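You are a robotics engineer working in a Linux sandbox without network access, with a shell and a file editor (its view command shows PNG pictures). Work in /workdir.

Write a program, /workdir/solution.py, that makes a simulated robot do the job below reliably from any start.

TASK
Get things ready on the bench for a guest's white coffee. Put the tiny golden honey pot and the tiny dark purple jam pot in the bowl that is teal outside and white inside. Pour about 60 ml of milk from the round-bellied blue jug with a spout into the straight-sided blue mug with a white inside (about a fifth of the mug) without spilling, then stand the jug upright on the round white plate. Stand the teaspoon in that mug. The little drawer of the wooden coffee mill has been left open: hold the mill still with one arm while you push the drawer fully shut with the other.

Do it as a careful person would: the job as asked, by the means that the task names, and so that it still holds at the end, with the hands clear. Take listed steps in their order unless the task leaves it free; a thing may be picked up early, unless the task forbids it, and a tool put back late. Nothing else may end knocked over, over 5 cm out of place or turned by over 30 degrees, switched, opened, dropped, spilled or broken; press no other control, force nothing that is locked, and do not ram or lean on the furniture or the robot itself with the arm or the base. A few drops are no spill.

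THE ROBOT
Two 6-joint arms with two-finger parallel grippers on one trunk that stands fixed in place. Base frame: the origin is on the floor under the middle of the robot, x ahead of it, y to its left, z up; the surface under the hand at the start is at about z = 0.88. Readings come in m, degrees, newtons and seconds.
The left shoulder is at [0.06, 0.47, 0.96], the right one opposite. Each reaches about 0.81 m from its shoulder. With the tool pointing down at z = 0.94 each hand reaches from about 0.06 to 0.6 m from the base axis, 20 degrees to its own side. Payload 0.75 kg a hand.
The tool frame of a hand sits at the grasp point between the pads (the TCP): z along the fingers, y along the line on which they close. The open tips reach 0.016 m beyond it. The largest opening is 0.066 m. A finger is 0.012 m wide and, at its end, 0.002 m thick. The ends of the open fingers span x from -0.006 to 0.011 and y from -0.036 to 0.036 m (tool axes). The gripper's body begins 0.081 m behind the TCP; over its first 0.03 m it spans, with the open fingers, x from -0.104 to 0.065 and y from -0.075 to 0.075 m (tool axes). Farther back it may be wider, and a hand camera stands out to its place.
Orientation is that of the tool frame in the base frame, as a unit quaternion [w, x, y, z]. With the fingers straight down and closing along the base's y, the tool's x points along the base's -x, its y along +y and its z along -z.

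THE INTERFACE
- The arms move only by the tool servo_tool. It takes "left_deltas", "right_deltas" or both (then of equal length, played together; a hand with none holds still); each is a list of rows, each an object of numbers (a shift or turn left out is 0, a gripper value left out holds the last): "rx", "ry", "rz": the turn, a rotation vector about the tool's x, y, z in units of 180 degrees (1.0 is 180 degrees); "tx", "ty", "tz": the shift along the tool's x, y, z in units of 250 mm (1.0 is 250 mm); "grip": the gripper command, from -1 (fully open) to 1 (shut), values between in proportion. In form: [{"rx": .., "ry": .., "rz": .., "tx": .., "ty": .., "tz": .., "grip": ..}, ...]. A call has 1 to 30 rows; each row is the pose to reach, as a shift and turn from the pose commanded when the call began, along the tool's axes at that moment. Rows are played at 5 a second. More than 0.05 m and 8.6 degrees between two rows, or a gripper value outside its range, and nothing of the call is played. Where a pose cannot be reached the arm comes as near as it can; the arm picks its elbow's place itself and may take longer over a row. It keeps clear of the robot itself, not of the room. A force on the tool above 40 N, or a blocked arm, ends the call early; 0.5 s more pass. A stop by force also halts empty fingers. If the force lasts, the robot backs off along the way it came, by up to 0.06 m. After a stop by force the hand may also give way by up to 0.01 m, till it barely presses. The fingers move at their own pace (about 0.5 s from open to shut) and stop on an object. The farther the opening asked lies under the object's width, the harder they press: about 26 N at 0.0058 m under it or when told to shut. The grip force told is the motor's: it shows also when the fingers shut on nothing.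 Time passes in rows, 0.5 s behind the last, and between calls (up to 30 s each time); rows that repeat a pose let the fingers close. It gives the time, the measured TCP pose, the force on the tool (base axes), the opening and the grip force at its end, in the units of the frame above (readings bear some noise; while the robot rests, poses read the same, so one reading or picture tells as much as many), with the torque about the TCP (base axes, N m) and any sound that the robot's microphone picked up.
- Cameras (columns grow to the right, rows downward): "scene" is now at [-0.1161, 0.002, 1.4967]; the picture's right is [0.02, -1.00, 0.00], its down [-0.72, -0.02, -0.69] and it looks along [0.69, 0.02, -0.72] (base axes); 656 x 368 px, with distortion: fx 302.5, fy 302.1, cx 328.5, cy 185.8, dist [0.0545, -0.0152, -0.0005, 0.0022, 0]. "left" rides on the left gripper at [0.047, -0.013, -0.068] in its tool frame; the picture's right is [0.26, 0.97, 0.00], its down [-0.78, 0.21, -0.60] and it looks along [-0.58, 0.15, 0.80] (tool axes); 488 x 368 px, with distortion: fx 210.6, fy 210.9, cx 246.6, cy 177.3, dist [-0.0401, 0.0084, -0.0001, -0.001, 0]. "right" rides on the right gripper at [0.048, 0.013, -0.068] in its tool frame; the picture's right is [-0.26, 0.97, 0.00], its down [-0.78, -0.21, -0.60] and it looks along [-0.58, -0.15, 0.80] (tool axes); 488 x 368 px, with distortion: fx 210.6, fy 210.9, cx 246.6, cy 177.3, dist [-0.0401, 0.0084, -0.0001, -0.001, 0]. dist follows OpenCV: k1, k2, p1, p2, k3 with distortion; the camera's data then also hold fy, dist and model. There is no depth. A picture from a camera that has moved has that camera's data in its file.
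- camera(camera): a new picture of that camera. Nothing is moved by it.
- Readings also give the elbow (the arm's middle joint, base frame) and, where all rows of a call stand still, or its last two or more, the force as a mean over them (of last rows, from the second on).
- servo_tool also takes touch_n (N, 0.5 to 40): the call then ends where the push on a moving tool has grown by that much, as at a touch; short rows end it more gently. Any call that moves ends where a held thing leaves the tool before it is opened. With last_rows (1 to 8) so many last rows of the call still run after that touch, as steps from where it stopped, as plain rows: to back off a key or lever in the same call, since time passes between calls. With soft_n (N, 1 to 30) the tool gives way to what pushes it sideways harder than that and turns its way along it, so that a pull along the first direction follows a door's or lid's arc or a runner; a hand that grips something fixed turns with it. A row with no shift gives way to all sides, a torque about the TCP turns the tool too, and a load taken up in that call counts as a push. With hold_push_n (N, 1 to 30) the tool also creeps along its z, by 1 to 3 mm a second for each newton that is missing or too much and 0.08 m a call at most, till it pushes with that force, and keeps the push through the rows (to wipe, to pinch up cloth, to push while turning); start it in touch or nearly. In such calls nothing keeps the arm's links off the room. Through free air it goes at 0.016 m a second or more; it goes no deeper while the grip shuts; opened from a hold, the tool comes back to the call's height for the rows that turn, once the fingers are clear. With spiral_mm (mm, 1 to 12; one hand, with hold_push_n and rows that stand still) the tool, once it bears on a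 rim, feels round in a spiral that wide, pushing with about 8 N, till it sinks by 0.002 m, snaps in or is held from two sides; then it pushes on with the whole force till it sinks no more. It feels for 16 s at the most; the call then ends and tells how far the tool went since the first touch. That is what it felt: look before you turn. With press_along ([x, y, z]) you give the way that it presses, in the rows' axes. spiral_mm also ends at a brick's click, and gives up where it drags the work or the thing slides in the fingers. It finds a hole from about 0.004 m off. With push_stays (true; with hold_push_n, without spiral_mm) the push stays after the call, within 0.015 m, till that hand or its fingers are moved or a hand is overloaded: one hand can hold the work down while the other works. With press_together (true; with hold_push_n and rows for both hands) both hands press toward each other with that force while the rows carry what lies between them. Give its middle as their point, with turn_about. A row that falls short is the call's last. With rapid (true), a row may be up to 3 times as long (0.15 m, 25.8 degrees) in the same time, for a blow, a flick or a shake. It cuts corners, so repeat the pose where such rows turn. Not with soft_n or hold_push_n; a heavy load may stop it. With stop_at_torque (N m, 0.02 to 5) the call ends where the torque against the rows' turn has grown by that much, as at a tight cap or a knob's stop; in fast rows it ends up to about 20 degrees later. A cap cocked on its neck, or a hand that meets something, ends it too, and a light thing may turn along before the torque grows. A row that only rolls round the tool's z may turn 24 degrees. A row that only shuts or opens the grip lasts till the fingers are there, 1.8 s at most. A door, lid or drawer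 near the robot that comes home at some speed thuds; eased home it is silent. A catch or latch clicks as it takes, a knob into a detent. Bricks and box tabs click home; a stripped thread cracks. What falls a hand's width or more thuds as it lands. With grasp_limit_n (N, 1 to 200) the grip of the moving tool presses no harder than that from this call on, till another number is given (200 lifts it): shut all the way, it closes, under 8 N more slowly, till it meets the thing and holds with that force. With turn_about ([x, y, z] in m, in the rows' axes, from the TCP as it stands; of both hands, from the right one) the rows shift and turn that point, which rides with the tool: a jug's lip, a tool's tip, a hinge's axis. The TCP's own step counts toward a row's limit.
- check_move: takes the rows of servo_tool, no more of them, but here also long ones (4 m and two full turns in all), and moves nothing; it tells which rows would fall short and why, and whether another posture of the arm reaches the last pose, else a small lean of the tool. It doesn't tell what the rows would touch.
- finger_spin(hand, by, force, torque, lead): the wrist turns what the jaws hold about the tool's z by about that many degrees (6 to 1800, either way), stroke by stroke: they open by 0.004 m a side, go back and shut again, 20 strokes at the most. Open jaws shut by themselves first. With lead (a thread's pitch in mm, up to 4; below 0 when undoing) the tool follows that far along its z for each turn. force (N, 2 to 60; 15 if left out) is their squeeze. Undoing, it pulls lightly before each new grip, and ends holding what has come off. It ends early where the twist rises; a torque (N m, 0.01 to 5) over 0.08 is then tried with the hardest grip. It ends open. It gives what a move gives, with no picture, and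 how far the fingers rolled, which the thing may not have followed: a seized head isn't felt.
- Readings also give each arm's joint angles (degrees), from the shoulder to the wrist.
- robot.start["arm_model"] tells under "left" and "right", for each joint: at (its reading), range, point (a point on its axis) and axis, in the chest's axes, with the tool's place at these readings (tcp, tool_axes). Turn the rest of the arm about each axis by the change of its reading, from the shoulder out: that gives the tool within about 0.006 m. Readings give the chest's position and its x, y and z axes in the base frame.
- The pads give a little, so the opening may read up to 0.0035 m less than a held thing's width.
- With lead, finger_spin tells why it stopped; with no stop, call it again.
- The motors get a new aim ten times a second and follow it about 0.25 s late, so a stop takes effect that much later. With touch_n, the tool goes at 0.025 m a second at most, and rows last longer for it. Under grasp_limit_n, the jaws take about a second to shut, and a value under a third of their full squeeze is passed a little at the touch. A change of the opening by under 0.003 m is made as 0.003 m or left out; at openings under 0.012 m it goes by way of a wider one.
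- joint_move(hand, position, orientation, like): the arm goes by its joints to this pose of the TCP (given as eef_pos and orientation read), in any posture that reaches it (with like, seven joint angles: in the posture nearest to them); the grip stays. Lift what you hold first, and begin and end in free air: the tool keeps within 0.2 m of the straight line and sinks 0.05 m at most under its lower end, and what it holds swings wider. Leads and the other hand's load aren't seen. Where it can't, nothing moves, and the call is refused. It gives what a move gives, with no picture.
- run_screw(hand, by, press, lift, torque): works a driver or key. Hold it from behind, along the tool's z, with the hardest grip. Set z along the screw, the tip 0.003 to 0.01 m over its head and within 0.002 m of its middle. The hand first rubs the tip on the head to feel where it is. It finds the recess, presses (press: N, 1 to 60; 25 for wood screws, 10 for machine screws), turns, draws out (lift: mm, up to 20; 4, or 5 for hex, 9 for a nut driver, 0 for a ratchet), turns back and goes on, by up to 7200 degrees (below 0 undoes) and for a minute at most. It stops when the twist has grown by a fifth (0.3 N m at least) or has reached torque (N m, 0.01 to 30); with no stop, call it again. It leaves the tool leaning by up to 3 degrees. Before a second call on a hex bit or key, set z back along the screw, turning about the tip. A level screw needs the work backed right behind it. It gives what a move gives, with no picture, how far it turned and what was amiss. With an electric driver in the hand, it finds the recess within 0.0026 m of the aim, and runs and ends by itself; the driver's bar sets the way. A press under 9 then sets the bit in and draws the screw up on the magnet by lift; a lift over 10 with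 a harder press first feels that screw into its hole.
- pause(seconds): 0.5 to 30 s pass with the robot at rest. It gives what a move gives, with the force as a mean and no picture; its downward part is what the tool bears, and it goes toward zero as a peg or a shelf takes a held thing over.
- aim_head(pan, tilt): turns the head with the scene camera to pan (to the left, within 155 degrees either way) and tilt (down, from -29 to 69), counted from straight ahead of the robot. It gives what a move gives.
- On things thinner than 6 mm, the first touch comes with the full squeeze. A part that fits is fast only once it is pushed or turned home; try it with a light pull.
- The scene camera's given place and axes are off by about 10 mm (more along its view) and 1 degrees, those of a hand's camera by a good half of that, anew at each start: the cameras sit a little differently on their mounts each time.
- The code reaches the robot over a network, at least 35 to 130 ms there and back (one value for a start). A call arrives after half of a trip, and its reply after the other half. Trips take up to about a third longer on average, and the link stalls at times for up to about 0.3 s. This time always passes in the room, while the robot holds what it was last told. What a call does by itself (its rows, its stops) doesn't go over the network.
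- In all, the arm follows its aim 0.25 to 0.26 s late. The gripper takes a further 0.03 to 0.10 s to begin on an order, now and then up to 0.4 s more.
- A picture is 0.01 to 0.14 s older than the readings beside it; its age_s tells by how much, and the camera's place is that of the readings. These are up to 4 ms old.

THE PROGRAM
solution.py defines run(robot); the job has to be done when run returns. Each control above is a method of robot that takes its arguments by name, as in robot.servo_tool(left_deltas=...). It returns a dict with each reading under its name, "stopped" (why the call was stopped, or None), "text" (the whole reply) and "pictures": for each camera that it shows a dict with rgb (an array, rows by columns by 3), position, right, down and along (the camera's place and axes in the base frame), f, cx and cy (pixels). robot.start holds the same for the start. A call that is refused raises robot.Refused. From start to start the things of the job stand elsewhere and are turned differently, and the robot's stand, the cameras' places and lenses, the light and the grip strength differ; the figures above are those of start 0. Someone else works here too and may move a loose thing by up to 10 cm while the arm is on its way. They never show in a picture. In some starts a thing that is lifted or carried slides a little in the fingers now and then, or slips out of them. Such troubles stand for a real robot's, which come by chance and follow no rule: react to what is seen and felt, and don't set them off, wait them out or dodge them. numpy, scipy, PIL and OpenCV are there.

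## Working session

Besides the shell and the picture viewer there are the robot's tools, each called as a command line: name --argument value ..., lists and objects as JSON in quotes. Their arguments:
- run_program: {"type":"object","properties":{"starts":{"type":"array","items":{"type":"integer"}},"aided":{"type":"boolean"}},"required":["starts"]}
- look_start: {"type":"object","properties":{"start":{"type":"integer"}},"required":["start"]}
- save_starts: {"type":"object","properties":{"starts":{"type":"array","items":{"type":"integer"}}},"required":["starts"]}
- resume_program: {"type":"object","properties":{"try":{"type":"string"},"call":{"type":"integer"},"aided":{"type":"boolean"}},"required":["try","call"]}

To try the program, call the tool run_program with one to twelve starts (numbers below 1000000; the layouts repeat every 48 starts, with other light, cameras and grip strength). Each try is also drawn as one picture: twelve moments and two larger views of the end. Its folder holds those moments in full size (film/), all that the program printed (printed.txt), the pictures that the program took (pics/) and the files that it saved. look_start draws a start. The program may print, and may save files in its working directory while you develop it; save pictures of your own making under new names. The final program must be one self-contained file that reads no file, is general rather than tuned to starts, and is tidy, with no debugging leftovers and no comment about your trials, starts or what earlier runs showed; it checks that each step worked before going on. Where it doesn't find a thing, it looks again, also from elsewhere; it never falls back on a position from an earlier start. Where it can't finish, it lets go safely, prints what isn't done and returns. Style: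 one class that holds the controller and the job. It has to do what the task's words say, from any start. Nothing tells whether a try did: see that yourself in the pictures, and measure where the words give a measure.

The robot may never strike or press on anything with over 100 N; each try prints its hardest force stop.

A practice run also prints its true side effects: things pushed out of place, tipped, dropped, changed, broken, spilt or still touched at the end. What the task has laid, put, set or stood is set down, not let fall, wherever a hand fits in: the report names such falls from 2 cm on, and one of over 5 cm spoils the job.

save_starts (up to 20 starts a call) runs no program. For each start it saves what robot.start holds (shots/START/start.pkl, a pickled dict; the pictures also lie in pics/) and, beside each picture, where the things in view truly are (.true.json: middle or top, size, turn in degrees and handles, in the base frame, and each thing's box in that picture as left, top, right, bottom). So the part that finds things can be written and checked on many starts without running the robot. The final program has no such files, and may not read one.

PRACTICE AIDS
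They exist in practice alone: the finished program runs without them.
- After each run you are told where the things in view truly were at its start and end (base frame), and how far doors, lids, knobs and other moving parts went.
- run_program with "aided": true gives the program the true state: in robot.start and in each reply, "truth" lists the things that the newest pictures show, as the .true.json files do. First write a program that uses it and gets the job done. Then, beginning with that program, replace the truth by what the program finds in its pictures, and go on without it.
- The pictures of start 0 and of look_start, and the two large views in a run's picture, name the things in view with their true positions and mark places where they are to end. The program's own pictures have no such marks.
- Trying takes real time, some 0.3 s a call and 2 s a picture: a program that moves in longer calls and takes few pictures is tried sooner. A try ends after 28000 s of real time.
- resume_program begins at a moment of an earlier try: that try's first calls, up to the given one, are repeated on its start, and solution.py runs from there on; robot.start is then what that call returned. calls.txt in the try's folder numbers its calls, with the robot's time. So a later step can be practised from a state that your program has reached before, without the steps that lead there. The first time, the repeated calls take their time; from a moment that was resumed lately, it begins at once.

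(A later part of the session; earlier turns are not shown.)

```bash
cd /workdir/dev; cat dbg.py fake.py t_job.py lg.py
```

```text
import time, pickle
np.set_printoptions(suppress=True, linewidth=200)
VERBOSE = {"register", "note", "places", "settle", "clutter", "milk", "shot", "check"}
REC = []
LOG = [None]
def say(*a):
    if LOG[0] is None: print(*a)
    else: print(*a, file=LOG[0], flush=True)
SAVE = [True, 0]
def _overlay(self, view):
    im = cv2.resize(np.ascontiguousarray(view.lens["rgb"][:, :, ::-1]), None, fx=2, fy=2, interpolation=cv2.INTER_CUBIC)
    hulls = self.scenery(view, self.known())
    if view.camera in HANDS: hulls += self.finger_hulls(view, 1) + self.finger_hulls(view, -1)
    idx, pts, px, n = self.outline(view, hulls, self.screen(view, False))
    for i, p in zip(idx, px):
        im[int(p[1] * 2 + .5):int(p[1] * 2 + 2), int(p[0] * 2 + .5):int(p[0] * 2 + 2)] = (0, 255, 0) if hulls[i].name in view.seen or hulls[i].name == "fingers" else (0, 0, 255)
    return im
def _debug(self, kind, *a):
    if kind not in VERBOSE: return
    if kind == "register":
        view = a[0]; SAVE[1] += 1
        say(f"  [{SAVE[1]}] t={self.now['time']} cpu={time.process_time():.0f} {view.camera}", " ".join(f"{k}:{v:.2f}" for k, v in view.seen.items()), "GONE" if view.gone else "", *view.gone)
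        if SAVE[0]: cv2.imwrite(f"ov_{SAVE[1]:03d}_{view.camera}.jpg", _overlay(self, view))
    elif kind == "note": say(f" t={self.now['time']}", *a)
    elif kind == "milk":
        view, level, strength, clear = a
        say(f"  MILK [{SAVE[1]}] level {level/MM:.1f} ml {(level-MUG_FLOOR)*np.pi*MUG_RADIUS**2*1e6:.0f} strength {strength.max():.3f} lowest {6+clear.any(1).argmax()/2} clear {clear[34].mean():.2f} tilt {np.arccos(self.pose('jug')[2,2])/DEG:.1f}")
        REC.append(("milk", view.lens, view.pose, {n: self.pose(n) for n in self.known()}, self.misleading(view, "mug"))); pickle.dump(REC, open("rec.pkl", "wb"))
    elif kind == "shot":
        view = self.view(a[0]); view.seen = {}; SAVE[1] += 1; cv2.imwrite(f"ov_{SAVE[1]:03d}_shot_{a[1]}.jpg", _overlay(self, view))
        REC.append((a[1], view.lens, view.pose, {n: self.pose(n) for n in self.known()}, self.screen(view))); pickle.dump(REC, open("rec.pkl", "wb"))
    elif kind == "check":
        say(f"  CHECK [{SAVE[1]}] {a[1]} {a[2]:.3f}"); view = a[0]
        REC.append((a[1], view.lens, view.pose, {n: self.pose(n) for n in self.known()}, self.screen(view))); pickle.dump(REC, open("rec.pkl", "wb"))
    elif kind == "places": say("  places", *[f"{n}={(self.pose(n)[:2,3]*1e3).round()}/{heading_of(self.pose(n))/DEG:.0f}" for n in self.known()])
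    elif kind == "clutter":
        if SAVE[0]: cv2.imwrite("clutter.png", np.uint8(np.clip(self.clutter.gap * 3000, 0, 255))[::-1, ::-1])
    else: say("   ", kind, *[x.camera if isinstance(x, Record) else x for x in a])
CoffeeJob.debug = _debug

import copy
SNAP = []
_register = CoffeeJob.register
def _snap(self, view, names=None):
    if SAVE[0] and LOG[0] is not None:
        SNAP.append(dict(i=SAVE[1] + 1, n=getattr(self.robot, "n", 0), names=names, state=self.state.copy(), covariance=np.float32(self.covariance), camera=view.camera,
            given=view.given, lens={k: v for k, v in view.lens.items() if k != "rgb"}, bench=dict(self.bench_colour),
            things={n: (t.pose, t.holder) for n, t in self.things.items()}, now={k: v for k, v in self.now.items() if k not in ("pictures", "text", "truth", "arm_model")}))
    return _register(self, view, names)
CoffeeJob.register = _snap

class Spy:
    def __init__(s, robot): s.rb = robot; s.start = robot.start; s.Refused = robot.Refused; s.n = 0; s.watch = None; s.rec = []
    def __getattr__(s, name):
        def call(**k):
            r = getattr(s.rb, name)(**k); s.n += 1; s.rec.append((name, k, r if name != "camera" else dict(r, pictures={c: {a: b for a, b in p.items() if a != "rgb"} for c, p in r["pictures"].items()})))
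            if name != "camera":
                h = k.get("hand") or ("left" if "left_deltas" in k else "right")
                odd = [l for l in r["text"].splitlines() if not l.startswith(("time", "left_", "right_", "chest", "head pan")) and "joints allow" not in l and "truth" not in l]
                say(f"      #{s.n} {name[:5]} {h[0]} n={len(k.get(h + '_deltas', []))} t={r['time']} p={r[h + '_eef_pos']} w={r[h + '_width']} g={r[h + '_gripper_force']} F={r[h + '_ft_force']} q={np.delete(r[h + '_joint angles'], 2).round().astype(int).tolist()}", r["stopped"] or "", *odd)
            if name != "camera" and "truth" in s.start and s.watch:
                T = s.rb.camera(camera="scene").get("truth", [])
                say("        TRUE", *[f"{t['name'][-6:]} {t.get('centre')} y{t.get('yaw')} t{t.get('tilt')}" if "now" not in t else f"{t['name'][-6:]} {t['now']}" for t in T if s.watch in t["name"]])
            return r
        return call

def run(robot):
    LOG[0] = open("log.txt", "w")
    try: CoffeeJob(Spy(robot)).run()
    finally: pickle.dump(SNAP, open("snap.pkl", "wb"))
# kinematic stand-in for the robot: checks planning on true layouts, no pictures
from t_find import *
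import sol
class Fake:
    class Refused(Exception): pass
    def __init__(s,i):
        s.start=load(i); s.r=dict(s.start); s.t=0; s.calls=0; s.cmd={}; s.J=None; s.rows=0; s.minq=99; s.maxtilt=0
    def setq(s,h,q): s.r=dict(s.r); s.r[h+'_joint angles']=np.insert(q*SENSE[h]/DEG,2,0).tolist(); s.r['stopped']=None; s.r['time']=round(s.t,1); s.calls+=1; s.minq=min(s.minq,q[2]/DEG); return s.r
    def joint_move(s,hand,position,orientation,like):
        q=np.delete(like,2)*DEG*SENSE[hand]; s.cmd[hand]=s.J.read_tool(hand,q); s.t+=2; return s.setq(hand,q)
    def servo_tool(s,**k):
        h='left' if 'left_deltas' in k else 'right'; rows=k[h+'_deltas']; assert 1<=len(rows)<=30
        P=np.array([np.eye(4)]+[nudge(np.r_[np.array([r['tx'],r['ty'],r['tz']])*.25,np.array([r['rx'],r['ry'],r['rz']])*np.pi]) for r in rows])
        l,a=apart(P[1:],P[:-1]); assert l.max()<.05 and a.max()<8.6*DEG,(l.max(),a.max()/DEG)
        s.cmd[h]=s.cmd[h]@P[-1]; s.t+=.6+.2*len(rows); w=.033*(1-rows[-1]['grip'])
        if w<.001:
            tip=(s.J.tool(h)@shift(*TIP))[:3,3]; w=0
            for n,o,r,ww in (('jug',(0,0,.078),.012,.059),('jug',(.039,0,.053),.01,.006),('honey',(0,0,.017),.01,.04),('jam',(0,0,.017),.01,.04),('spoon',(-.065,0,.003),.04,.006),('mill',(0,0,.155),.06,.003),('mill',(0,0,.104),.09,.01)):
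                if np.linalg.norm((s.J.pose(n)@shift(*o))[:3,3]-tip)<r: w=ww
        s.r[h+'_width']=w
        return s.setq(h,s.last(h))
    def pause(s,seconds): s.t+=seconds; return s.r
    def aim_head(s,pan,tilt): s.r=dict(s.r); s.r['head pan, tilt']=[pan,tilt]; return s.r
def make(i,clutter=True):
    R=Fake(i); J=CoffeeJob(R); R.J=J; T=truth(i)
    for n in NAMES: J.assume(n,truepose(n,T),0,0)
    J.assume('drawer',shift(y=-.06),0,0,'mill')
    J.mount={h:np.linalg.inv(J.read_tool(h,J.joints(h)))@np.r_[np.array([R.start['pictures'][h][k] for k in('right','down','along','position')]).T,[[0,0,0,1]]] for h in HANDS}
    if clutter:
        v=J.view('scene',R.start['pictures']['scene']); J.register(v); J.map_clutter(v)
    play=J.play
    def play2(h,c,**k): R.last=lambda h:c[-1]; play(h,c,**k)
    J.play=play2; J.lag=lambda h,q,r:np.zeros(6)
    J.glance=lambda *a:None; J.survey=lambda *a:[J.park(h) for h in HANDS]; J.look=lambda *a,**k:Record(seen={},gone=[])
    def pause(seconds): R.t+=seconds; R.maxtilt=max(R.maxtilt,tilt_of(J.pose('jug'))/DEG); return R.r
    R.pause=pause; J.milk_in_mug=lambda *a:max(0,(R.maxtilt-61)*4.2)
    J.lettering=J.streak_in_mug=lambda *a:1; J.view=lambda *a:None; J.register=lambda *a:Record(seen={},gone=[])
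    J.begin=lambda:[J.place_joints(h,J.solve(h,J.lookout(h))) for h in HANDS]
    return J,R
from fake import *
import sys,io,contextlib
sol.VERBOSE.clear(); sol.VERBOSE.add('note'); sol.SAVE[0]=False
ids=[int(a) for a in sys.argv[1:] if a!='v'] or range(48)
for i in ids:
    J,R=make(i); t=time.process_time(); o=io.StringIO()
    with contextlib.redirect_stdout(o): J.run()
    L=o.getvalue().splitlines()
    if 'v' in sys.argv: print('\n'.join(L))
    pick=lambda k:[l.split(k)[1] for l in L if k in l]
    n=lambda k,c:' '.join(x.strip()[:c] for x in pick(k))
    print(i,f"t={R.t:.0f} cpu={time.process_time()-t:.0f} q3={R.minq:.0f}",'J',n('choose jug',1),n('pour plan',21).split(']')[0],'S',n('choose spoon',13),'M',n('mill plan',9)[:20],*sorted(set(pick('TROUBLE'))),L[-1] if L[-1]!='All done.' else '',flush=True)
    if 0: print(i,f"t={R.t:.0f} cpu={time.process_time()-t:.0f} q3={R.minq:.0f}",'jug',[x.split()[0] for x in pick('choose jug')],[x[:22] for x in pick('pour plan')],'spoon',[x[:14] for x in pick('choose spoon')],'mill',[x[:14] for x in pick('mill plan')],sorted(set(pick('TROUBLE'))),L[-1] if L[-1]!='All done.' else '',flush=True)
import sys,re
# compact log: lg.py run [from-pattern] [max lines]
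L=open(f'/workdir/runs/{sys.argv[1]}/log.txt').read().splitlines(); pat=sys.argv[2] if len(sys.argv)>2 else ''; n=int(sys.argv[3]) if len(sys.argv)>3 else 60
i=next((k for k,l in enumerate(L) if pat in l),0); out=[]; last=''
for l in L[i:]:
    l=l.strip()
    if l.startswith('settle'): continue
    if l.startswith('TRUE'):
        if l!=last: out.append('   '+l)
        last=l; continue
    l=re.sub(r' cpu=\d+','',l); l=re.sub(r'g=\S+ ','',l); l=re.sub(r' +(left|right) joints allow.*?\]','',l); l=re.sub(r': the force on the tool.*',' FORCE',l); l=l.replace(', ',',').replace('servo ','').replace('the commanded pose is now the measured one','')
    out.append(l[:200])
print('\n'.join(out[:n]))
```

```bash
cd /workdir; for s in 114 133 147 173 108 154 140; do echo == $s; grep -E "portion|pour plan|gripped jug" runs/021_start$s/log.txt | cut -c1-160; done; echo; grep -nE "note|TROUBLE" runs/021_start138/log.txt | cut -c1-200 | sed -n 1,80p
```

```text
== 114
 t=83.2 gripped jug 0.06 32.8
 t=112.0 gripped jug 0.0058 32.7
 t=113.2 pour plan -0.003 [310. -32.] [0.503 0.019 1.105]
 t=152.0 portion 54.0 52.4 0
 t=164.5 portion 61.4 61.0 9
 t=176.4 portion 70.0 69.9 52
 t=189.3 portion 71.5 71.8 64
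== 133
 t=69.7 gripped jug 0.0598 28.1
 t=96.3 gripped jug 0.0062 28.3
 t=97.4 pour plan 0.0123 [160.   8.] [0.388 0.021 1.1  ]
 t=116.0 portion 54.0 53.1 0
 t=125.8 portion 62.1 61.7 31
 t=136.2 portion 67.0 67.5 59
== 147
 t=71.6 gripped jug 0.0596 23.0
 t=94.0 gripped jug 0.0076 23.3
 t=95.2 pour plan 0.0113 [340.   0.] [0.402 0.003 1.144]
 t=118.0 portion 54.0 56.0 24
 t=129.6 portion 62.5 63.1 57
== 173
 t=69.6 gripped jug 0.0598 32.5
 t=101.6 gripped jug 0.007 32.9
 t=102.8 pour plan 0.0026 [310. -32.] [0.458 0.031 1.151]
 t=122.7 portion 54.0 53.0 0
 t=133.3 portion 62.0 60.7 0
 t=144.6 portion 69.7 69.7 31
 t=156.6 portion 75.0 73.7 66
== 108
 t=99.7 gripped jug 0.06 23.2
 t=131.3 gripped jug 0.0078 23.5
 t=132.6 pour plan 0.0083 [310. -16.] [0.468 0.034 1.149]
 t=154.6 portion 54.0 51.6 0
 t=165.4 portion 60.6 58.0 0
 t=176.5 portion 67.0 65.6 44
 t=187.7 portion 68.7 68.5 63
== 154
 t=67.3 gripped jug 0.0601 29.4
 t=91.4 gripped jug 0.0082 28.9
 t=92.6 pour plan 0.0066 [320. -24.] [0.45  0.022 1.105]
 t=113.5 portion 54.0 53.6 0
 t=123.7 portion 62.6 62.5 0
 t=135.5 portion 71.5 71.7 49
 t=147.4 portion 73.9 74.1 75
== 140
 t=68.7 gripped jug 0.0072 30.4
 t=69.9 pour plan 0.0102 [330. -24.] [ 0.431 -0.025  1.064]
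 t=91.1 portion 54.0 53.7 0
 t=101.0 portion 62.7 62.4 0
 t=112.1 portion 71.4 71.2 9
 t=124.4 portion 80.2 80.1 70

176: t=205.1 TROUBLE the mug is not where it was
183: t=227.8 TROUBLE the right arm was stopped in row 8 (right hand): the held thing left the tool
230: t=248.1 TROUBLE cannot find the jug
286: t=274.5 TROUBLE no hand has room to move the jug
303: t=278.2 TROUBLE no hand has room to move the jug
317: t=278.2 TROUBLE no hand has room to move the jug
331: t=278.2 TROUBLE no hand has room to move the jug
346: t=278.2 TROUBLE no hand has room to move the jug
360: t=278.2 TROUBLE no hand has room to move the jug
374: t=278.2 TROUBLE no hand has room to move the jug
388: t=278.2 TROUBLE no hand has room to move the jug
458: t=329.8 TROUBLE the right arm was stopped in row 7 (right hand): the held thing left the tool
478: t=344.5 TROUBLE the spoon is not where it was
494: t=351.0 TROUBLE no hand has room to move the spoon
515: t=363.7 TROUBLE the spoon is not where it was
534: t=378.1 TROUBLE the spoon is not where it was
553: t=392.4 TROUBLE the spoon is not where it was
```

```bash
cd /workdir; cat dev/t_slide.py dev/snap.py; python3 dev/lg.py 021_start138 "gripped jug 0.00" 42 | cut -c1-170
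```

```text
import glob,pickle,sys
from sol import *
class R: start={}
for f in sorted(sum([glob.glob(f'/workdir/runs/{r}*/snap.pkl') for r in sys.argv[1:]],[])):
    S=pickle.load(open(f,'rb')); J=CoffeeJob(R()); out=[]; cur={}
    for s in S:
        for n,(p,h) in s['things'].items():
            if h in HANDS and p is not None:
                own=p@nudge(s['state'][J.slot[n]])
                cur.setdefault(n,[own,own])[1]=own
            elif n in cur:
                a,b=cur.pop(n); d=np.linalg.inv(a)@b
                out.append(f"{n[:2]}{d[2,3]*1e3:+.0f}/{np.hypot(*d[:2,3])*1e3:.0f}/{tilt_of(d)/DEG:.0f}")
    print(f.split('/')[3],*out)
# exact replay of a recorded register call: J,view,names = restore(run, snap)
import sol,pickle,glob,os,sys,re
from sol import *
sol.SAVE[0]=False; sol.VERBOSE.clear()
import json
IDX={}
def snaps(run): return pickle.load(open(f'/workdir/runs/{run}/snap.pkl','rb'))
def restore(run,s):
    J=CoffeeJob(Record(start=s['now'])); J.uncalibrated=set(); J.bench_colour=dict(s['bench'])
    if run not in IDX: IDX[run]=[(f,json.load(open(f))) for f in sorted(glob.glob(f'/workdir/runs/{run}/pics/*.json'))]
    L=s['lens']; same=[(f,j) for f,j in IDX[run] if s['camera'] in f and np.allclose(j['position'],L['position'],atol=1e-4) and np.allclose(j['along'],L['along'],atol=1e-3) and j.get('age_s')==L.get('age_s')]
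    fs=[min(same,key=lambda a:abs(int(os.path.basename(a[0]).split('_')[0])-1.15*s['n']))[0][:-4]+'png']
    p=dict(s['lens'],rgb=np.ascontiguousarray(cv2.imread(fs[-1])[:,:,::-1]))
    v=J.view(s['camera'],p); v.given=s['given']
    J.state=s['state'].copy(); J.covariance=s['covariance'].astype(float)
    for n,(pose,h) in s['things'].items(): J.things[n].pose,J.things[n].holder=pose,h
    J.aim(v); v.seen={}
    return J,v,s['names']
def crop(J,v,name,S=300,z=2.,pt=None,key=None):
    c=J.project(v,(J.pose(name)[:3,3] if pt is None else pt)[None])[0]; M=np.c_[np.eye(2)*z,S/2-c*z]
    src=v.lens['rgb'][:,:,::-1] if key is None else cv2.cvtColor(np.uint8(v.maps[key]*255*~J.screen(v)),cv2.COLOR_GRAY2BGR)
    im=cv2.warpAffine(src,M,(S,S),flags=cv2.INTER_CUBIC)
    for h in J.hulls(v,name,J.pose(name)): cv2.polylines(im,[np.int32((h.pixels-c)*z+S/2)],True,(0,255,0) if name in v.seen else (0,0,255),1)
    return im
def sheet(ims,n,f='/tmp/a.png'):
    ims=ims+[ims[0]*0]*(-len(ims)%n); cv2.imwrite(f,np.vstack([np.hstack(ims[i:i+n]) for i in range(0,len(ims),n)]))
t=67.1 gripped jug 0.0089 25.2
#65 r n=3 t=68.3 p=[0.3482,-0.0096,0.9724] w=0.0089 F=[-0.1,-1.3,-13.6] q=[56,24,76,6,59,-18]
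[32] t=68.3 right jug:1.00
t=68.3 pour plan 0.0078 [320. -16.] [ 0.449 -0.017  1.149]
#67 r n=22 t=73.9 p=[0.5381,-0.2049,1.0462] w=0.0123 F=[-13.0,-8.7,-4.9] q=[33,33,46,-12,90,-92]
[33] t=73.9 right plate:0.63 GONE jug
#69 l n=23 t=79.3 p=[0.4484,-0.0135,1.1411] w=0.0659 F=[-16.7,16.4,-8.9] q=[43,25,56,33,54,121]
[34] t=79.3 left drawer:0.92 mill:0.90 mug:0.58 plate:0.91
#71 r n=1 t=80.2 p=[0.5502,-0.1973,1.0443] w=0.0123 F=[-24.9,-19.9,-12.5] q=[33,38,36,-12,94,-92]
#72 r n=1 t=81.0 p=[0.5485,-0.1927,1.0433] w=0.0122 F=[-16.6,-13.2,-7.8] q=[34,39,36,-12,95,-92]
#73 r n=27 t=82.3 p=[0.5466,-0.1863,1.0562] w=0.0122 F=[5.9,5.2,6.8] q=[35,38,36,-13,94,-92] stopped in row 4 (right hand) FORCE
#74 joint r n=0 t=83.1 p=[0.5445,-0.186,1.0558] w=0.0122 F=[-3.9,-4.1,-7.3] q=[35,38,36,-12,94,-92]  stops so far: 1,the hardest at 40 N
#75 r n=30 t=84.9 p=[0.5445,-0.1851,1.0581] w=0.0122 F=[9.3,7.1,6.8] q=[35,37,37,-14,93,-91] stopped in row 7 (right hand) FORCE
#76 joint r n=0 t=85.8 p=[0.5423,-0.1846,1.0576] w=0.0122 F=[-8.1,-5.7,-8.6] q=[35,37,37,-14,93,-91]  stops so far: 2,the hardest at 40 N
#77 r n=30 t=92.3 p=[0.5376,-0.1846,1.0475] w=0.0122 F=[7.0,4.7,8.0] q=[38,35,44,-20,90,-89]  stops so far: 2,the hardest at 40 N
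#78 r n=30 t=98.9 p=[0.5326,-0.1763,1.0559] w=0.0122 F=[13.4,10.4,-2.2] q=[42,32,50,-28,85,-85]  stops so far: 2,the hardest at 40 N
#79 r n=12 t=101.9 p=[0.5303,-0.1801,1.0474] w=0.0122 F=[10.9,8.1,9.1] q=[42,31,53,-30,84,-83]  stops so far: 2,the hardest at 40 N
#80 pause r n=0 t=105.0 p=[0.5303,-0.1802,1.0462] w=0.0122 F=[7.3,5.2,7.1] q=[42,31,53,-30,84,-83]  stops so far: 2,the hardest at 40 N
[35] t=105.0 right plate:1.00 GONE jug
#82 r n=6 t=107.0 p=[0.5448,-0.1894,1.0386] w=0.0122 F=[-29.0,-18.4,-16.7] q=[34,38,38,-12,94,-92]  stops so far: 2,the hardest at 40 N
#83 pause r n=0 t=108.6 p=[0.5449,-0.1893,1.0386] w=0.0122 F=[-26.3,-16.7,-14.9] q=[34,38,38,-12,94,-92]  stops so far: 2,the hardest at 40 N
[36] t=108.6 left drawer:0.80 mill:0.86 plate:0.95
MILK [36] level 43.5 ml 131 strength 0.013 lowest 6.0 clear 1.00 tilt 35.8
t=108.6 portion 54.0 53.9 0
#85 r n=30 t=115.3 p=[0.536,-0.1803,1.0527] w=0.0122 F=[13.2,10.0,5.7] q=[40,33,48,-24,86,-87]  stops so far: 2,the hardest at 40 N
#86 r n=21 t=120.1 p=[0.5225,-0.1727,1.0554] w=0.0122 F=[23.1,22.3,3.7] q=[46,30,57,-39,82,-78]  stops so far: 2,the hardest at 40 N
#87 pause r n=0 t=123.2 p=[0.5221,-0.1729,1.0557] w=0.0122 F=[18.4,18.7,1.7] q=[46,30,58,-39,82,-78]  stops so far: 2,the hardest at 40 N
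[37] t=123.2 right jug:0.55 plate:1.00
#89 r n=8 t=125.6 p=[0.5509,-0.1937,1.0442] w=0.0122 F=[-29.5,-18.9,-17.3] q=[34,42,31,-12,98,-94]  stops so far: 2,the hardest at 40 N
#90 pause r n=0 t=127.2 p=[0.5517,-0.1935,1.044] w=0.0122 F=[-26.5,-16.6,-15.9] q=[33,42,30,-12,98,-94]  stops so far: 2,the hardest at 40 N
[38] t=127.2 left drawer:0.80 mill:0.86 plate:0.97
MILK [38] level 43.5 ml 131 strength 0.008 lowest 6.0 clear 1.00 tilt 35.8
t=127.2 portion 62.9 62.0 0
#92 r n=30 t=133.9 p=[0.5447,-0.1836,1.0508] w=0.0122 F=[-2.1,-2.1,-10.9] q=[39,36,43,-26,89,-90]  stops so far: 2,the hardest at 40 N
#93 r n=30 t=140.5 p=[0.5241,-0.1691,1.0644] w=0.0122 F=[19.9,22.0,2.6] q=[48,31,57,-48,84,-78]  stops so far: 2,the hardest at 40 N
#94 r n=1 t=141.3 p=[0.5238,-0.1684,1.0659] w=0.0122 F=[18.5,18.3,1.5] q=[48,31,57,-48,84,-78]  stops so far: 2,the hardest at 40 N
#95 pause r n=0 t=144.4 p=[0.5229,-0.1695,1.0641] w=0.0122 F=[20.9,23.6,3.4] q=[49,31,57,-48,84,-77]  stops so far: 2,the hardest at 40 N
[39] t=144.4 right jug:0.63 plate:1.00
#97 r n=10 t=147.3 p=[0.5525,-0.1922,1.041] w=0.0122 F=[-16.2,-10.6,-10.0] q=[34,47,21,-13,104,-95]  stops so far: 2,the hardest at 40 N
#98 pause r n=0 t=148.9 p=[0.5525,-0.1925,1.0432] w=0.0122 F=[-19.4,-12.7,-12.1] q=[34,47,20,-13,104,-95]  stops so far: 2,the hardest at 40 N
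[40] t=148.9 left drawer:0.80 mill:0.84 plate:0.97
MILK [40] level 43.5 ml 131 strength 0.008 lowest 6.0 clear 1.00 tilt 35.8
```

```bash
cd /workdir; ls runs | sed -n '60,200p' | tr '\n' ' '; ls runs/022*; cat dev/x_slip.py; for d in runs/02[2-6]*; do echo $d; grep -h TRUE $d/log.txt | awk 'NR%3==1' | cut -c1-120 | head -8; done
```

```text
019_start106 020_start106 021_start108 021_start114 021_start133 021_start138 021_start140 021_start147 021_start154 021_start173 022_start138 023_start138 024_start138 025_start138 026_start138 027_start138 028_start138 029_start138 030_start138 031_start138 032_start13 032_start17 032_start4 032_start8 calls.txt
film
film.png
log.txt
pics
printed.txt
solution.py
LEAN,L,ZC=55,22,79
def run(robot):
    J=restored(robot); h="right"
    def show(tag):
        r=J.now; T=[t for t in robot.camera(camera=h).get("truth",[]) if "jug" in t["name"]]
        own=None
        if T: own=((np.linalg.inv(J.tool(h))@shift(*T[0]["centre"]))[:3,3]*1e3).round(1)
        print(tag,r["time"],r[h+"_eef_pos"][2],r[h+"_width"],r.get("stopped"),'rigid',round(tilt_of(J.tool(h)@own0)/DEG),'est',round(tilt_of(J.pose("jug"))/DEG),T and (T[0]["tilt"],own))
    for k in HANDS: recommand(J,k,[0,0,0,1,1,1])
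    J.park("left")
    G=fingertips(0,ZC*MM,np.pi,LEAN*DEG,np.pi)@shift(z=L*MM)
    J.pick(h,"jug",G,Record(opening=OPEN,widths=(0.05,0.0655))); own0=J.own_pose("jug")
    show("picked")
    J.slide(h,shift(z=.08)@J.tool(h),.4); show("high"); J.now=robot.pause(seconds=1); show("high")
    way,post=J.plan_pour(); print(way/DEG)
    J.travel(h,J.tool_for("jug",J.pouring(*way,10*DEG))); show("there")
    for t in (20,30,40,50):
        J.tip_jug(way,t*DEG,.4); show(t); J.look(h)
    for t in (57,64,70):
        J.tip_jug(way,t*DEG,.4); show(t); J.now=robot.pause(seconds=2.5); J.look(h); show(t)
    J.tip_jug(way,20*DEG,.4); J.look(h); show("back")
runs/022_start138
runs/023_start138
runs/024_start138
runs/025_start138
runs/026_start138
```

```bash
cd /workdir; for d in runs/02[2-6]*; do echo $d; cut -c1-150 $d/printed.txt | head -14; done; cat runs/021_start138/printed.txt | cut -c1-200
```

```text
runs/022_start138
start 68.3 [0.3482, -0.0096, 0.9724] 0.0089 [-0.1, -1.3, -13.6] None (4, array([-14.7,   1.2,  26.9])) est 1
re 69.3 [0.3483, -0.0097, 0.9731] 0.0089 [6.0, 11.0, -3.3] None (4, array([-14.5,   0.8,  26.7])) est 1
 70.8 [0.3511, -0.0517, 1.009] 0.0118 [-2.3, -1.8, -14.1] None (75, array([31.6,  4.7, 43.7])) est 9
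 72.1 [0.3525, -0.0907, 1.0548] 0.0114 [-1.3, -0.9, -13.8] None (80, array([30.3,  5.8, 43.1])) est 16
 73.3 [0.361, -0.1237, 1.0854] 0.0112 [-1.0, -1.1, -12.2] None (69, array([17.4,  7.1, 50.9])) est 22
 74.6 [0.3977, -0.1562, 1.0901] 0.0112 [-15.8, -16.9, -15.5] None (71, array([17.7,  7.2, 52.1])) est 24
 75.9 [0.4332, -0.1862, 1.0928] 0.0112 [-17.9, -14.8, -16.4] None (74, array([15.9,  6.8, 50.5])) est 26
 77.2 [0.4703, -0.2167, 1.0964] 0.011 [-18.0, -12.2, -14.2] None (76, array([16.6,  6.5, 49.6])) est 28
 78.6 [0.5079, -0.2484, 1.1009] 0.011 [-24.0, -12.6, -18.2] None (78, array([16.1,  5.5, 49.2])) est 30
 79.9 [0.5249, -0.2325, 1.0739] 0.011 [1.9, 0.9, 4.2] None (81, array([15.4,  4.8, 49.7])) est 33
 81.0 [0.5345, -0.2038, 1.0386] 0.011 [-23.0, -15.4, -11.9] None (84, array([16.3,  4.3, 49.4])) est 35
runs/023_start138
start 68.3 [0.3482, -0.0096, 0.9724] 0.0089 None (0.953, 4, array([-14.7,   1.2,  26.9]))
pause 73.1 [0.3485, -0.0088, 0.9759] 0.0089 None (0.957, 3, array([-14. ,   0.8,  27. ]))
re 74.0 [0.3489, -0.009, 0.9763] 0.0089 None (0.957, 3, array([-13.9,   0.5,  27. ]))
 75.0 [0.3484, -0.0104, 0.9768] 0.0089 None (0.957, 4, array([-14. ,   0.1,  27.1]))
 76.3 [0.3478, -0.0101, 0.983] 0.0089 None (0.963, 4, array([-14.5,   0.4,  27.9]))
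 77.6 [0.3457, -0.0094, 0.9863] 0.0089 None (0.967, 4, array([-14.7,   0.5,  27.5]))
 78.8 [0.3488, -0.0115, 0.9896] 0.0089 None (0.97, 4, array([-14.2,   0.3,  26.9]))
 80.7 [0.3474, -0.0101, 0.9952] 0.0089 None (0.975, 4, array([-14.8,   1. ,  27.9]))
 82.6 [0.3469, -0.0089, 1.0017] 0.0089 None (0.982, 4, array([-14.6,   1.1,  27.1]))
 84.7 [0.3483, -0.0101, 1.0095] 0.0089 None (0.99, 4, array([-14.8,   1.1,  26.7]))
 86.7 [0.3494, -0.0101, 1.0222] 0.0123 None (0.953, 65, array([37.3,  1.1, 60.4]))
 88.6 [0.3475, -0.0085, 1.0323] 0.0123 None (0.963, 65, array([37.1,  1.6, 61. ]))
 91.1 [0.3478, -0.0089, 1.0556] 0.0123 None (0.986, 65, array([36.9,  1.6, 61.8]))
runs/024_start138
picked 71.8 [0.3575, 0.0227, 0.9878] 0.0602 25.0 None (0.951, 0, -106.0, array([-27.3,  -1.4,  26.4]))
 73.2 [0.3571, 0.0227, 1.0033] 0.0602 25.1 None (0.967, 1, -106.0, array([-27. ,  -0.4,  26.1]))
 74.5 [0.3564, 0.0234, 1.0173] 0.0602 24.9 None (0.981, 0, -106.0, array([-27.3,  -0.2,  26. ]))
Traceback (most recent call last):
  File "solution.py", line 1837, in run
    J.slide(h,shift(z=z)@P,.15,free=False); show("")
    ~~~~~~~^^^^^^^^^^^^^^^^^^^^^^^^^^^^^^^
  File "solution.py", line 1075, in slide
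    self.follow(hand, self.line(self.tool(hand), goal, 0.003), pace, free)
    ~~~~~~~~~~~^^^^^^^^^^^^^^^^^^^^^^^^^^^^^^^^^^^^^^^^^^^^^^^^^^^^^^^^^^^
runs/025_start138
[[ 0.0114  0.0126 -1.     -1.    ]
 [ 0.0115  0.0126 -1.     -1.    ]]
Traceback (most recent call last):
  File "solution.py", line 1838, in run
    J.pick(h,"jug",G[i],grip)
    ~~~~~~^^^^^^^^^^^^^^^^^^^
  File "solution.py", line 1230, in pick
    self.clasp(hand, name, grasp, grip)
    ~~~~~~~~~~^^^^^^^^^^^^^^^^^^^^^^^^^
  File "solution.py", line 1218, in clasp
runs/026_start138
[[-1.     -1.    ]
 [-1.      0.0058]]
picked 68.8 0.9718 0.0602 None (0.951, 1, -106.0, array([-30.5,  -1.8,  -5.1]))
 70.2 0.9868 0.0602 None (0.966, 1, -106.0, array([-31.1,  -2.5,  -4.7]))
 71.5 1.0014 0.0602 None (0.98, 1, -106.0, array([-30.9,  -2.4,  -4.9]))
 72.8 1.0163 0.0602 None (0.994, 1, -106.0, array([-31.3,  -2.6,  -4. ]))
 74.0 1.0316 0.0602 None (1.01, 1, -106.0, array([-31. ,  -2.7,  -4.4]))
 75.9 1.0521 0.0602 None (1.03, 1, -106.0, array([-31.2,  -2.6,  -4.7]))
 77.8 1.0709 0.0602 None (1.049, 1, -106.0, array([-31.4,  -2.7,  -5. ]))
carry 80.1 1.0722 0.0602 None (1.05, 1, -106.0, array([-32.1,  -2.1,  -4.8]))
carry 82.5 1.0663 0.0602 None (1.044, 1, -106.0, array([-31.3,  -2.5,  -4.5]))
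carry 85.0 1.0718 0.0602 None (1.05, 1, -106.0, array([-31.6,  -2.1,  -4.7]))
carry 87.5 1.0666 0.0602 None (1.044, 1, -106.0, array([-31.7,  -3.3,  -3.9]))
At 205 s: the mug is not where it was.
At 228 s: the right arm was stopped in row 8 (right hand): the held thing left the tool.
At 248 s: cannot find the jug.
At 274 s: no hand has room to move the jug.
At 278 s: no hand has room to move the jug.
At 330 s: the right arm was stopped in row 7 (right hand): the held thing left the tool.
At 344 s: the spoon is not where it was.
At 351 s: no hand has room to move the spoon.
Not done: pour the milk; stand the jug on the plate; stand the teaspoon in the mug.
```

```bash
cd /workdir; awk '/choose spoon/{f=1} f' runs/021_start138/log.txt | sed -n 1,50p | sed -e 's/ cpu=[0-9]*//; s/g=[^ ]* //; s/stops so far.*//; s/, /,/g' | cut -c1-190; for s in 114 133 147 173 108 154 140; do echo == $s; grep -B4 "gripped spoon" runs/021_start$s/log.txt | sed -e 's/ cpu=[0-9]*//; s/g=[^ ]* //; s/stops so far.*//; s/, /,/g; s/ q=.*//' | grep -v '^  \[' | cut -c1-130; done
```

```text
 t=278.2 choose spoon right 0.0798 [-0.26  0.   -0.97] [ 0.97  0.   -0.26]
      #186 servo r n=9 t=293.1 p=[0.3686,-0.1791,0.9584] w=0.0186 F=[-12.2,-10.1,-2.0] q=[38,9,100,12,62,-56]  
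    settle right [-0.2  2.8  0.4] [[0.2,-0.4,-0.2,-0.1,0.2,-0.2],[0.2,-0.3,0.6,0.2,-0.4,0.3]]
  [188] t=293.1 right spoon:0.85 
      #188 servo r n=3 t=294.5 p=[0.3682,-0.1729,0.9215] w=0.0186 F=[3.9,2.5,7.0] q=[39,12,102,12,57,-56]  
      #189 servo r n=1 t=295.3 p=[0.3702,-0.1718,0.9213] w=0.0186 F=[12.5,8.3,-2.0] q=[39,12,102,12,56,-55]  
      #190 servo r n=1 t=296.1 p=[0.371,-0.1706,0.9253] w=0.0186 F=[13.4,10.4,-0.7] q=[39,12,102,13,56,-56]  
    settle right [0.7 0.6 0.4] [[0.2,0.0,-0.0,0.0,0.2,0.2],[0.2,-0.0,0.6,0.2,-0.1,-0.1]]
  [189] t=296.1 right bowl:0.40 spoon:0.88 
      #192 servo r n=2 t=297.2 p=[0.3714,-0.1632,0.8969] w=0.0186 F=[3.5,1.3,8.9] q=[40,15,103,13,52,-56]  
    settle right [0.7 0.  1.2] [[0.2,-0.1,-0.1,-0.1,0.2,0.2],[0.2,-0.0,0.6,0.2,-0.1,0.1]]
  [190] t=297.2 right spoon:0.72 GONE bowl
    settle right [ 0.8 -0.   1.2] [[0.2,-0.1,-0.1,-0.1,0.2,0.2],[0.2,-0.0,0.6,0.2,-0.1,0.1]]
      #194 servo r n=1 t=298.4 p=[0.3707,-0.1629,0.8969] w=0.0044 F=[-1.6,-3.9,6.6] q=[40,15,103,13,52,-56]  
 t=298.4 gripped spoon 0.0044 24.6
      #195 servo r n=3 t=299.6 p=[0.3739,-0.1622,0.929] w=0.0044 F=[-0.8,-1.4,-10.6] q=[40,13,100,12,56,-54]  
  [191] t=299.6 right spoon:0.97 
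      #197 servo r n=28 t=306.0 p=[0.3399,-0.1129,0.936] w=0.0044 F=[-11.3,-17.1,-4.4] q=[58,26,79,-14,82,123]  
    settle right [ 0.7 -0.4 -1.4] [[0.1,0.1,-0.1,0.2,-0.1,-0.2],[-0.0,-0.0,0.2,-0.3,-0.1,0.1]]
  [192] t=306.0 right mug:0.98 spoon:0.83 
      #199 servo r n=1 t=306.9 p=[0.3392,-0.1138,0.9392] w=0.0044 F=[13.3,19.2,1.6] q=[58,25,80,-14,82,122]  
    settle right [ 0.1 -0.1 -0.6] [[-0.0,0.1,-0.0,0.2,-0.1,-0.2],[-0.0,-0.0,0.2,-0.1,-0.2,0.0]]
      #200 servo r n=2 t=307.9 p=[0.3375,-0.1133,0.9129] w=0.0044 F=[2.3,4.2,5.9] q=[58,26,82,-14,78,123]  
    settle right [-1.7  0.   0.8] [[0.2,-0.0,-0.1,0.2,-0.1,0.3],[-0.0,-0.0,0.2,-0.1,0.1,0.0]]
  [193] t=307.9 right spoon:0.83 
      #202 servo r n=1 t=308.9 p=[0.3392,-0.1135,0.9125] w=0.0044 F=[10.7,19.8,-1.0] q=[58,26,83,-14,77,122]  
    settle right [ 0.4 -0.1  0.1] [[0.2,-0.0,0.0,0.2,-0.1,0.3],[-0.1,-0.1,0.2,-0.1,-0.1,-0.3]]
      #203 servo r n=3 t=310.1 p=[0.3399,-0.1136,0.8991] w=0.0044 F=[3.3,5.4,8.5] q=[58,27,84,-14,75,122]  
 t=310.1 set down spoon [325.8 -95.8 879. ] [ 0. -0.  1.]
      #204 servo r n=1 t=311.1 p=[0.3406,-0.1142,0.8974] w=0.0194 F=[0.9,1.9,6.6] q=[58,27,84,-14,75,123]  
      #205 servo r n=7 t=313.0 p=[0.3321,-0.0997,0.965] w=0.0194 F=[-0.4,-3.0,-9.9] q=[60,25,74,-14,87,122]  
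  [194] t=313.0 right plate:0.48 spoon:0.80 
 t=313.0 choose spoon right 0.0329 [ 0.5   0.   -0.87] [0.87 0.   0.5 ]
      #207 servo r n=9 t=316.0 p=[0.3897,-0.2023,0.9462] w=0.0262 F=[-16.1,-6.4,-2.9] q=[26,16,95,30,73,77]  
    settle right [ 0.6 -0.5 -0.5] [[0.2,-0.0,0.0,-0.2,-0.3,0.3],[-0.0,-0.1,0.2,-0.1,-0.1,-0.4]]
  [195] t=316.0 right mug:0.89 spoon:0.80 
      #209 servo r n=1 t=316.9 p=[0.391,-0.1993,0.9476] w=0.0262 F=[-16.0,-7.8,-4.8] q=[26,17,94,30,74,77]  
    settle right [ 0.6 -0.2  0.4] [[0.0,-0.1,0.0,0.1,-0.4,0.3],[-0.0,-0.1,0.3,-0.1,-0.1,-0.2]]
      #210 servo r n=3 t=318.1 p=[0.3807,-0.1845,0.9155] w=0.0262 F=[4.7,2.0,6.8] q=[29,19,98,31,68,76]  
    settle right [ 0.  -0.6 -0. ] [[-0.0,-0.2,0.2,0.1,-0.4,0.3],[-0.0,-0.1,0.3,-0.1,-0.2,0.0]]
  [196] t=318.1 right mug:1.00 spoon:0.90 
      #212 servo r n=2 t=319.2 p=[0.3745,-0.1711,0.8923] w=0.0264 F=[7.3,-0.2,14.6] q=[31,21,99,32,64,75]  
      #213 servo r n=1 t=320.0 p=[0.3746,-0.1712,0.8923] w=0.0268 F=[15.4,6.9,19.0] q=[31,21,99,33,63,74]  
      #214 servo r n=1 t=320.8 p=[0.3746,-0.1713,0.8923] w=0.0268 F=[11.2,5.1,20.2] q=[31,21,99,33,63,74]  
      #215 servo r n=1 t=321.6 p=[0.3746,-0.1716,0.8921] w=0.0262 F=[14.4,6.9,22.3] q=[31,21,100,33,63,75]  
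    settle right [1.4 0.5 3. ] [[0.1,-1.3,-0.7,-0.1,-0.4,-1.9],[-0.2,-0.1,0.3,0.5,-0.2,-0.3]]
  [197] t=321.6 right mug:0.92 spoon:0.83 
      #217 servo r n=1 t=322.6 p=[0.3746,-0.1716,0.8921] w=0.0262 F=[7.1,4.2,22.2] q=[31,21,100,33,63,75]  
      #218 servo r n=1 t=323.3 p=[0.3746,-0.1716,0.8921] w=0.0262 F=[15.5,8.1,25.7] q=[31,21,100,33,63,75]  
      #219 servo r n=1 t=324.1 p=[0.3744,-0.1718,0.8922] w=0.0262 F=[14.4,6.6,26.6] q=[31,21,100,33,63,75]  
== 114
    settle left [-0.1 -0.3  1.2] [[-0.0,-0.0,0.2,0.8,0.0,-0.6],[-0.1,-0.1,0.0,-0.1,0.2,-0.4]]
    settle left [-0.3 -0.7  1.4] [[-0.0,-0.0,0.2,0.8,0.0,-0.6],[-0.1,-0.1,0.0,-0.1,0.2,-0.4]]
      #161 servo l n=1 t=219.8 p=[0.4149,-0.0606,0.8958] w=0.007 F=[5.5,-3.7,6.8]
 t=219.8 gripped spoon 0.007 33.4
== 133
      #147 servo l n=1 t=163.2 p=[0.3273,-0.0468,0.9054] w=0.0262 F=[4.1,-4.8,7.1]
      #148 servo l n=1 t=163.9 p=[0.3269,-0.0467,0.9054] w=0.0258 F=[2.1,-1.4,3.7]
    settle left [-0.3 -0.8  0.6] [[0.1,0.3,-0.7,-0.1,-0.0,0.6],[0.2,-0.2,-0.7,0.2,0.3,-0.6]]
      #149 servo l n=1 t=164.9 p=[0.3262,-0.0463,0.9055] w=0.0076 F=[6.3,-6.9,8.0]
 t=164.9 gripped spoon 0.0076 28.6
== 147
    settle left [ 0.3 -1.1  0.7] [[0.1,0.1,-0.4,-0.0,0.0,0.2],[-0.1,-0.0,0.0,-0.1,0.0,-0.3]]
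    settle left [ 0.  -0.8  0.4] [[0.1,0.1,-0.4,-0.0,0.0,0.2],[-0.1,-0.0,0.0,-0.1,0.0,-0.3]]
      #129 servo l n=1 t=160.6 p=[0.2754,-0.0983,0.8994] w=0.0076 F=[2.3,-3.0,9.0]
 t=160.6 gripped spoon 0.0076 22.3
== 173
    settle left [-1.1  0.8 -0.1] [[-0.5,-0.2,0.0,0.2,-0.0,-0.2],[-0.1,-0.4,0.5,0.2,-0.3,0.1]]
    settle left [-0.6  0.3  0.2] [[-0.5,-0.2,0.0,0.2,-0.0,-0.2],[-0.1,-0.4,0.5,0.2,-0.3,0.1]]
      #144 servo l n=1 t=178.6 p=[0.4202,-0.0486,0.8965] w=0.0077 F=[-10.7,12.3,2.3]
 t=178.6 gripped spoon 0.0077 33.3
== 108
    settle left [ 0.7 -0.1  0.2] [[0.5,0.3,-0.5,-0.0,0.1,-0.1],[-0.1,0.1,-0.3,0.1,0.5,-0.3]]
    settle left [ 0.8 -0.1  0.1] [[0.5,0.3,-0.5,-0.0,0.1,-0.1],[-0.1,0.1,-0.3,0.1,0.5,-0.3]]
      #172 servo l n=1 t=215.1 p=[0.3691,-0.0615,0.8953] w=0.0075 F=[-1.5,2.0,2.6]
 t=215.1 gripped spoon 0.0075 23.1
== 154
      #152 servo l n=1 t=178.5 p=[0.3693,-0.0456,0.8915] w=0.0261 F=[-8.9,9.9,2.4]
      #153 servo l n=1 t=179.3 p=[0.3652,-0.0493,0.8917] w=0.0261 F=[-4.1,7.6,3.8]
    settle left [-0.3 -1.  -0.2] [[0.0,0.2,-0.5,-0.0,0.2,0.1],[-0.0,-0.2,0.0,0.0,-0.3,0.0]]
      #154 servo l n=1 t=180.3 p=[0.3653,-0.0495,0.8912] w=0.0074 F=[-12.6,16.8,-0.3]
 t=180.3 gripped spoon 0.0074 29.1
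== 140
      #140 servo l n=1 t=159.0 p=[0.3201,-0.0594,0.8948] w=0.0259 F=[2.2,12.2,8.5]
      #141 servo l n=1 t=159.8 p=[0.3191,-0.0596,0.8949] w=0.0252 F=[8.7,3.0,18.0]
    settle left [1.1 0.5 1.4] [[0.1,-0.5,-0.6,0.2,0.2,0.6],[1.5,0.2,-0.4,0.5,0.1,0.2]]
      #142 servo l n=1 t=160.7 p=[0.3124,-0.0633,0.8947] w=0.0072 F=[-0.8,10.5,11.3]
 t=160.7 gripped spoon 0.0072 29.9
```

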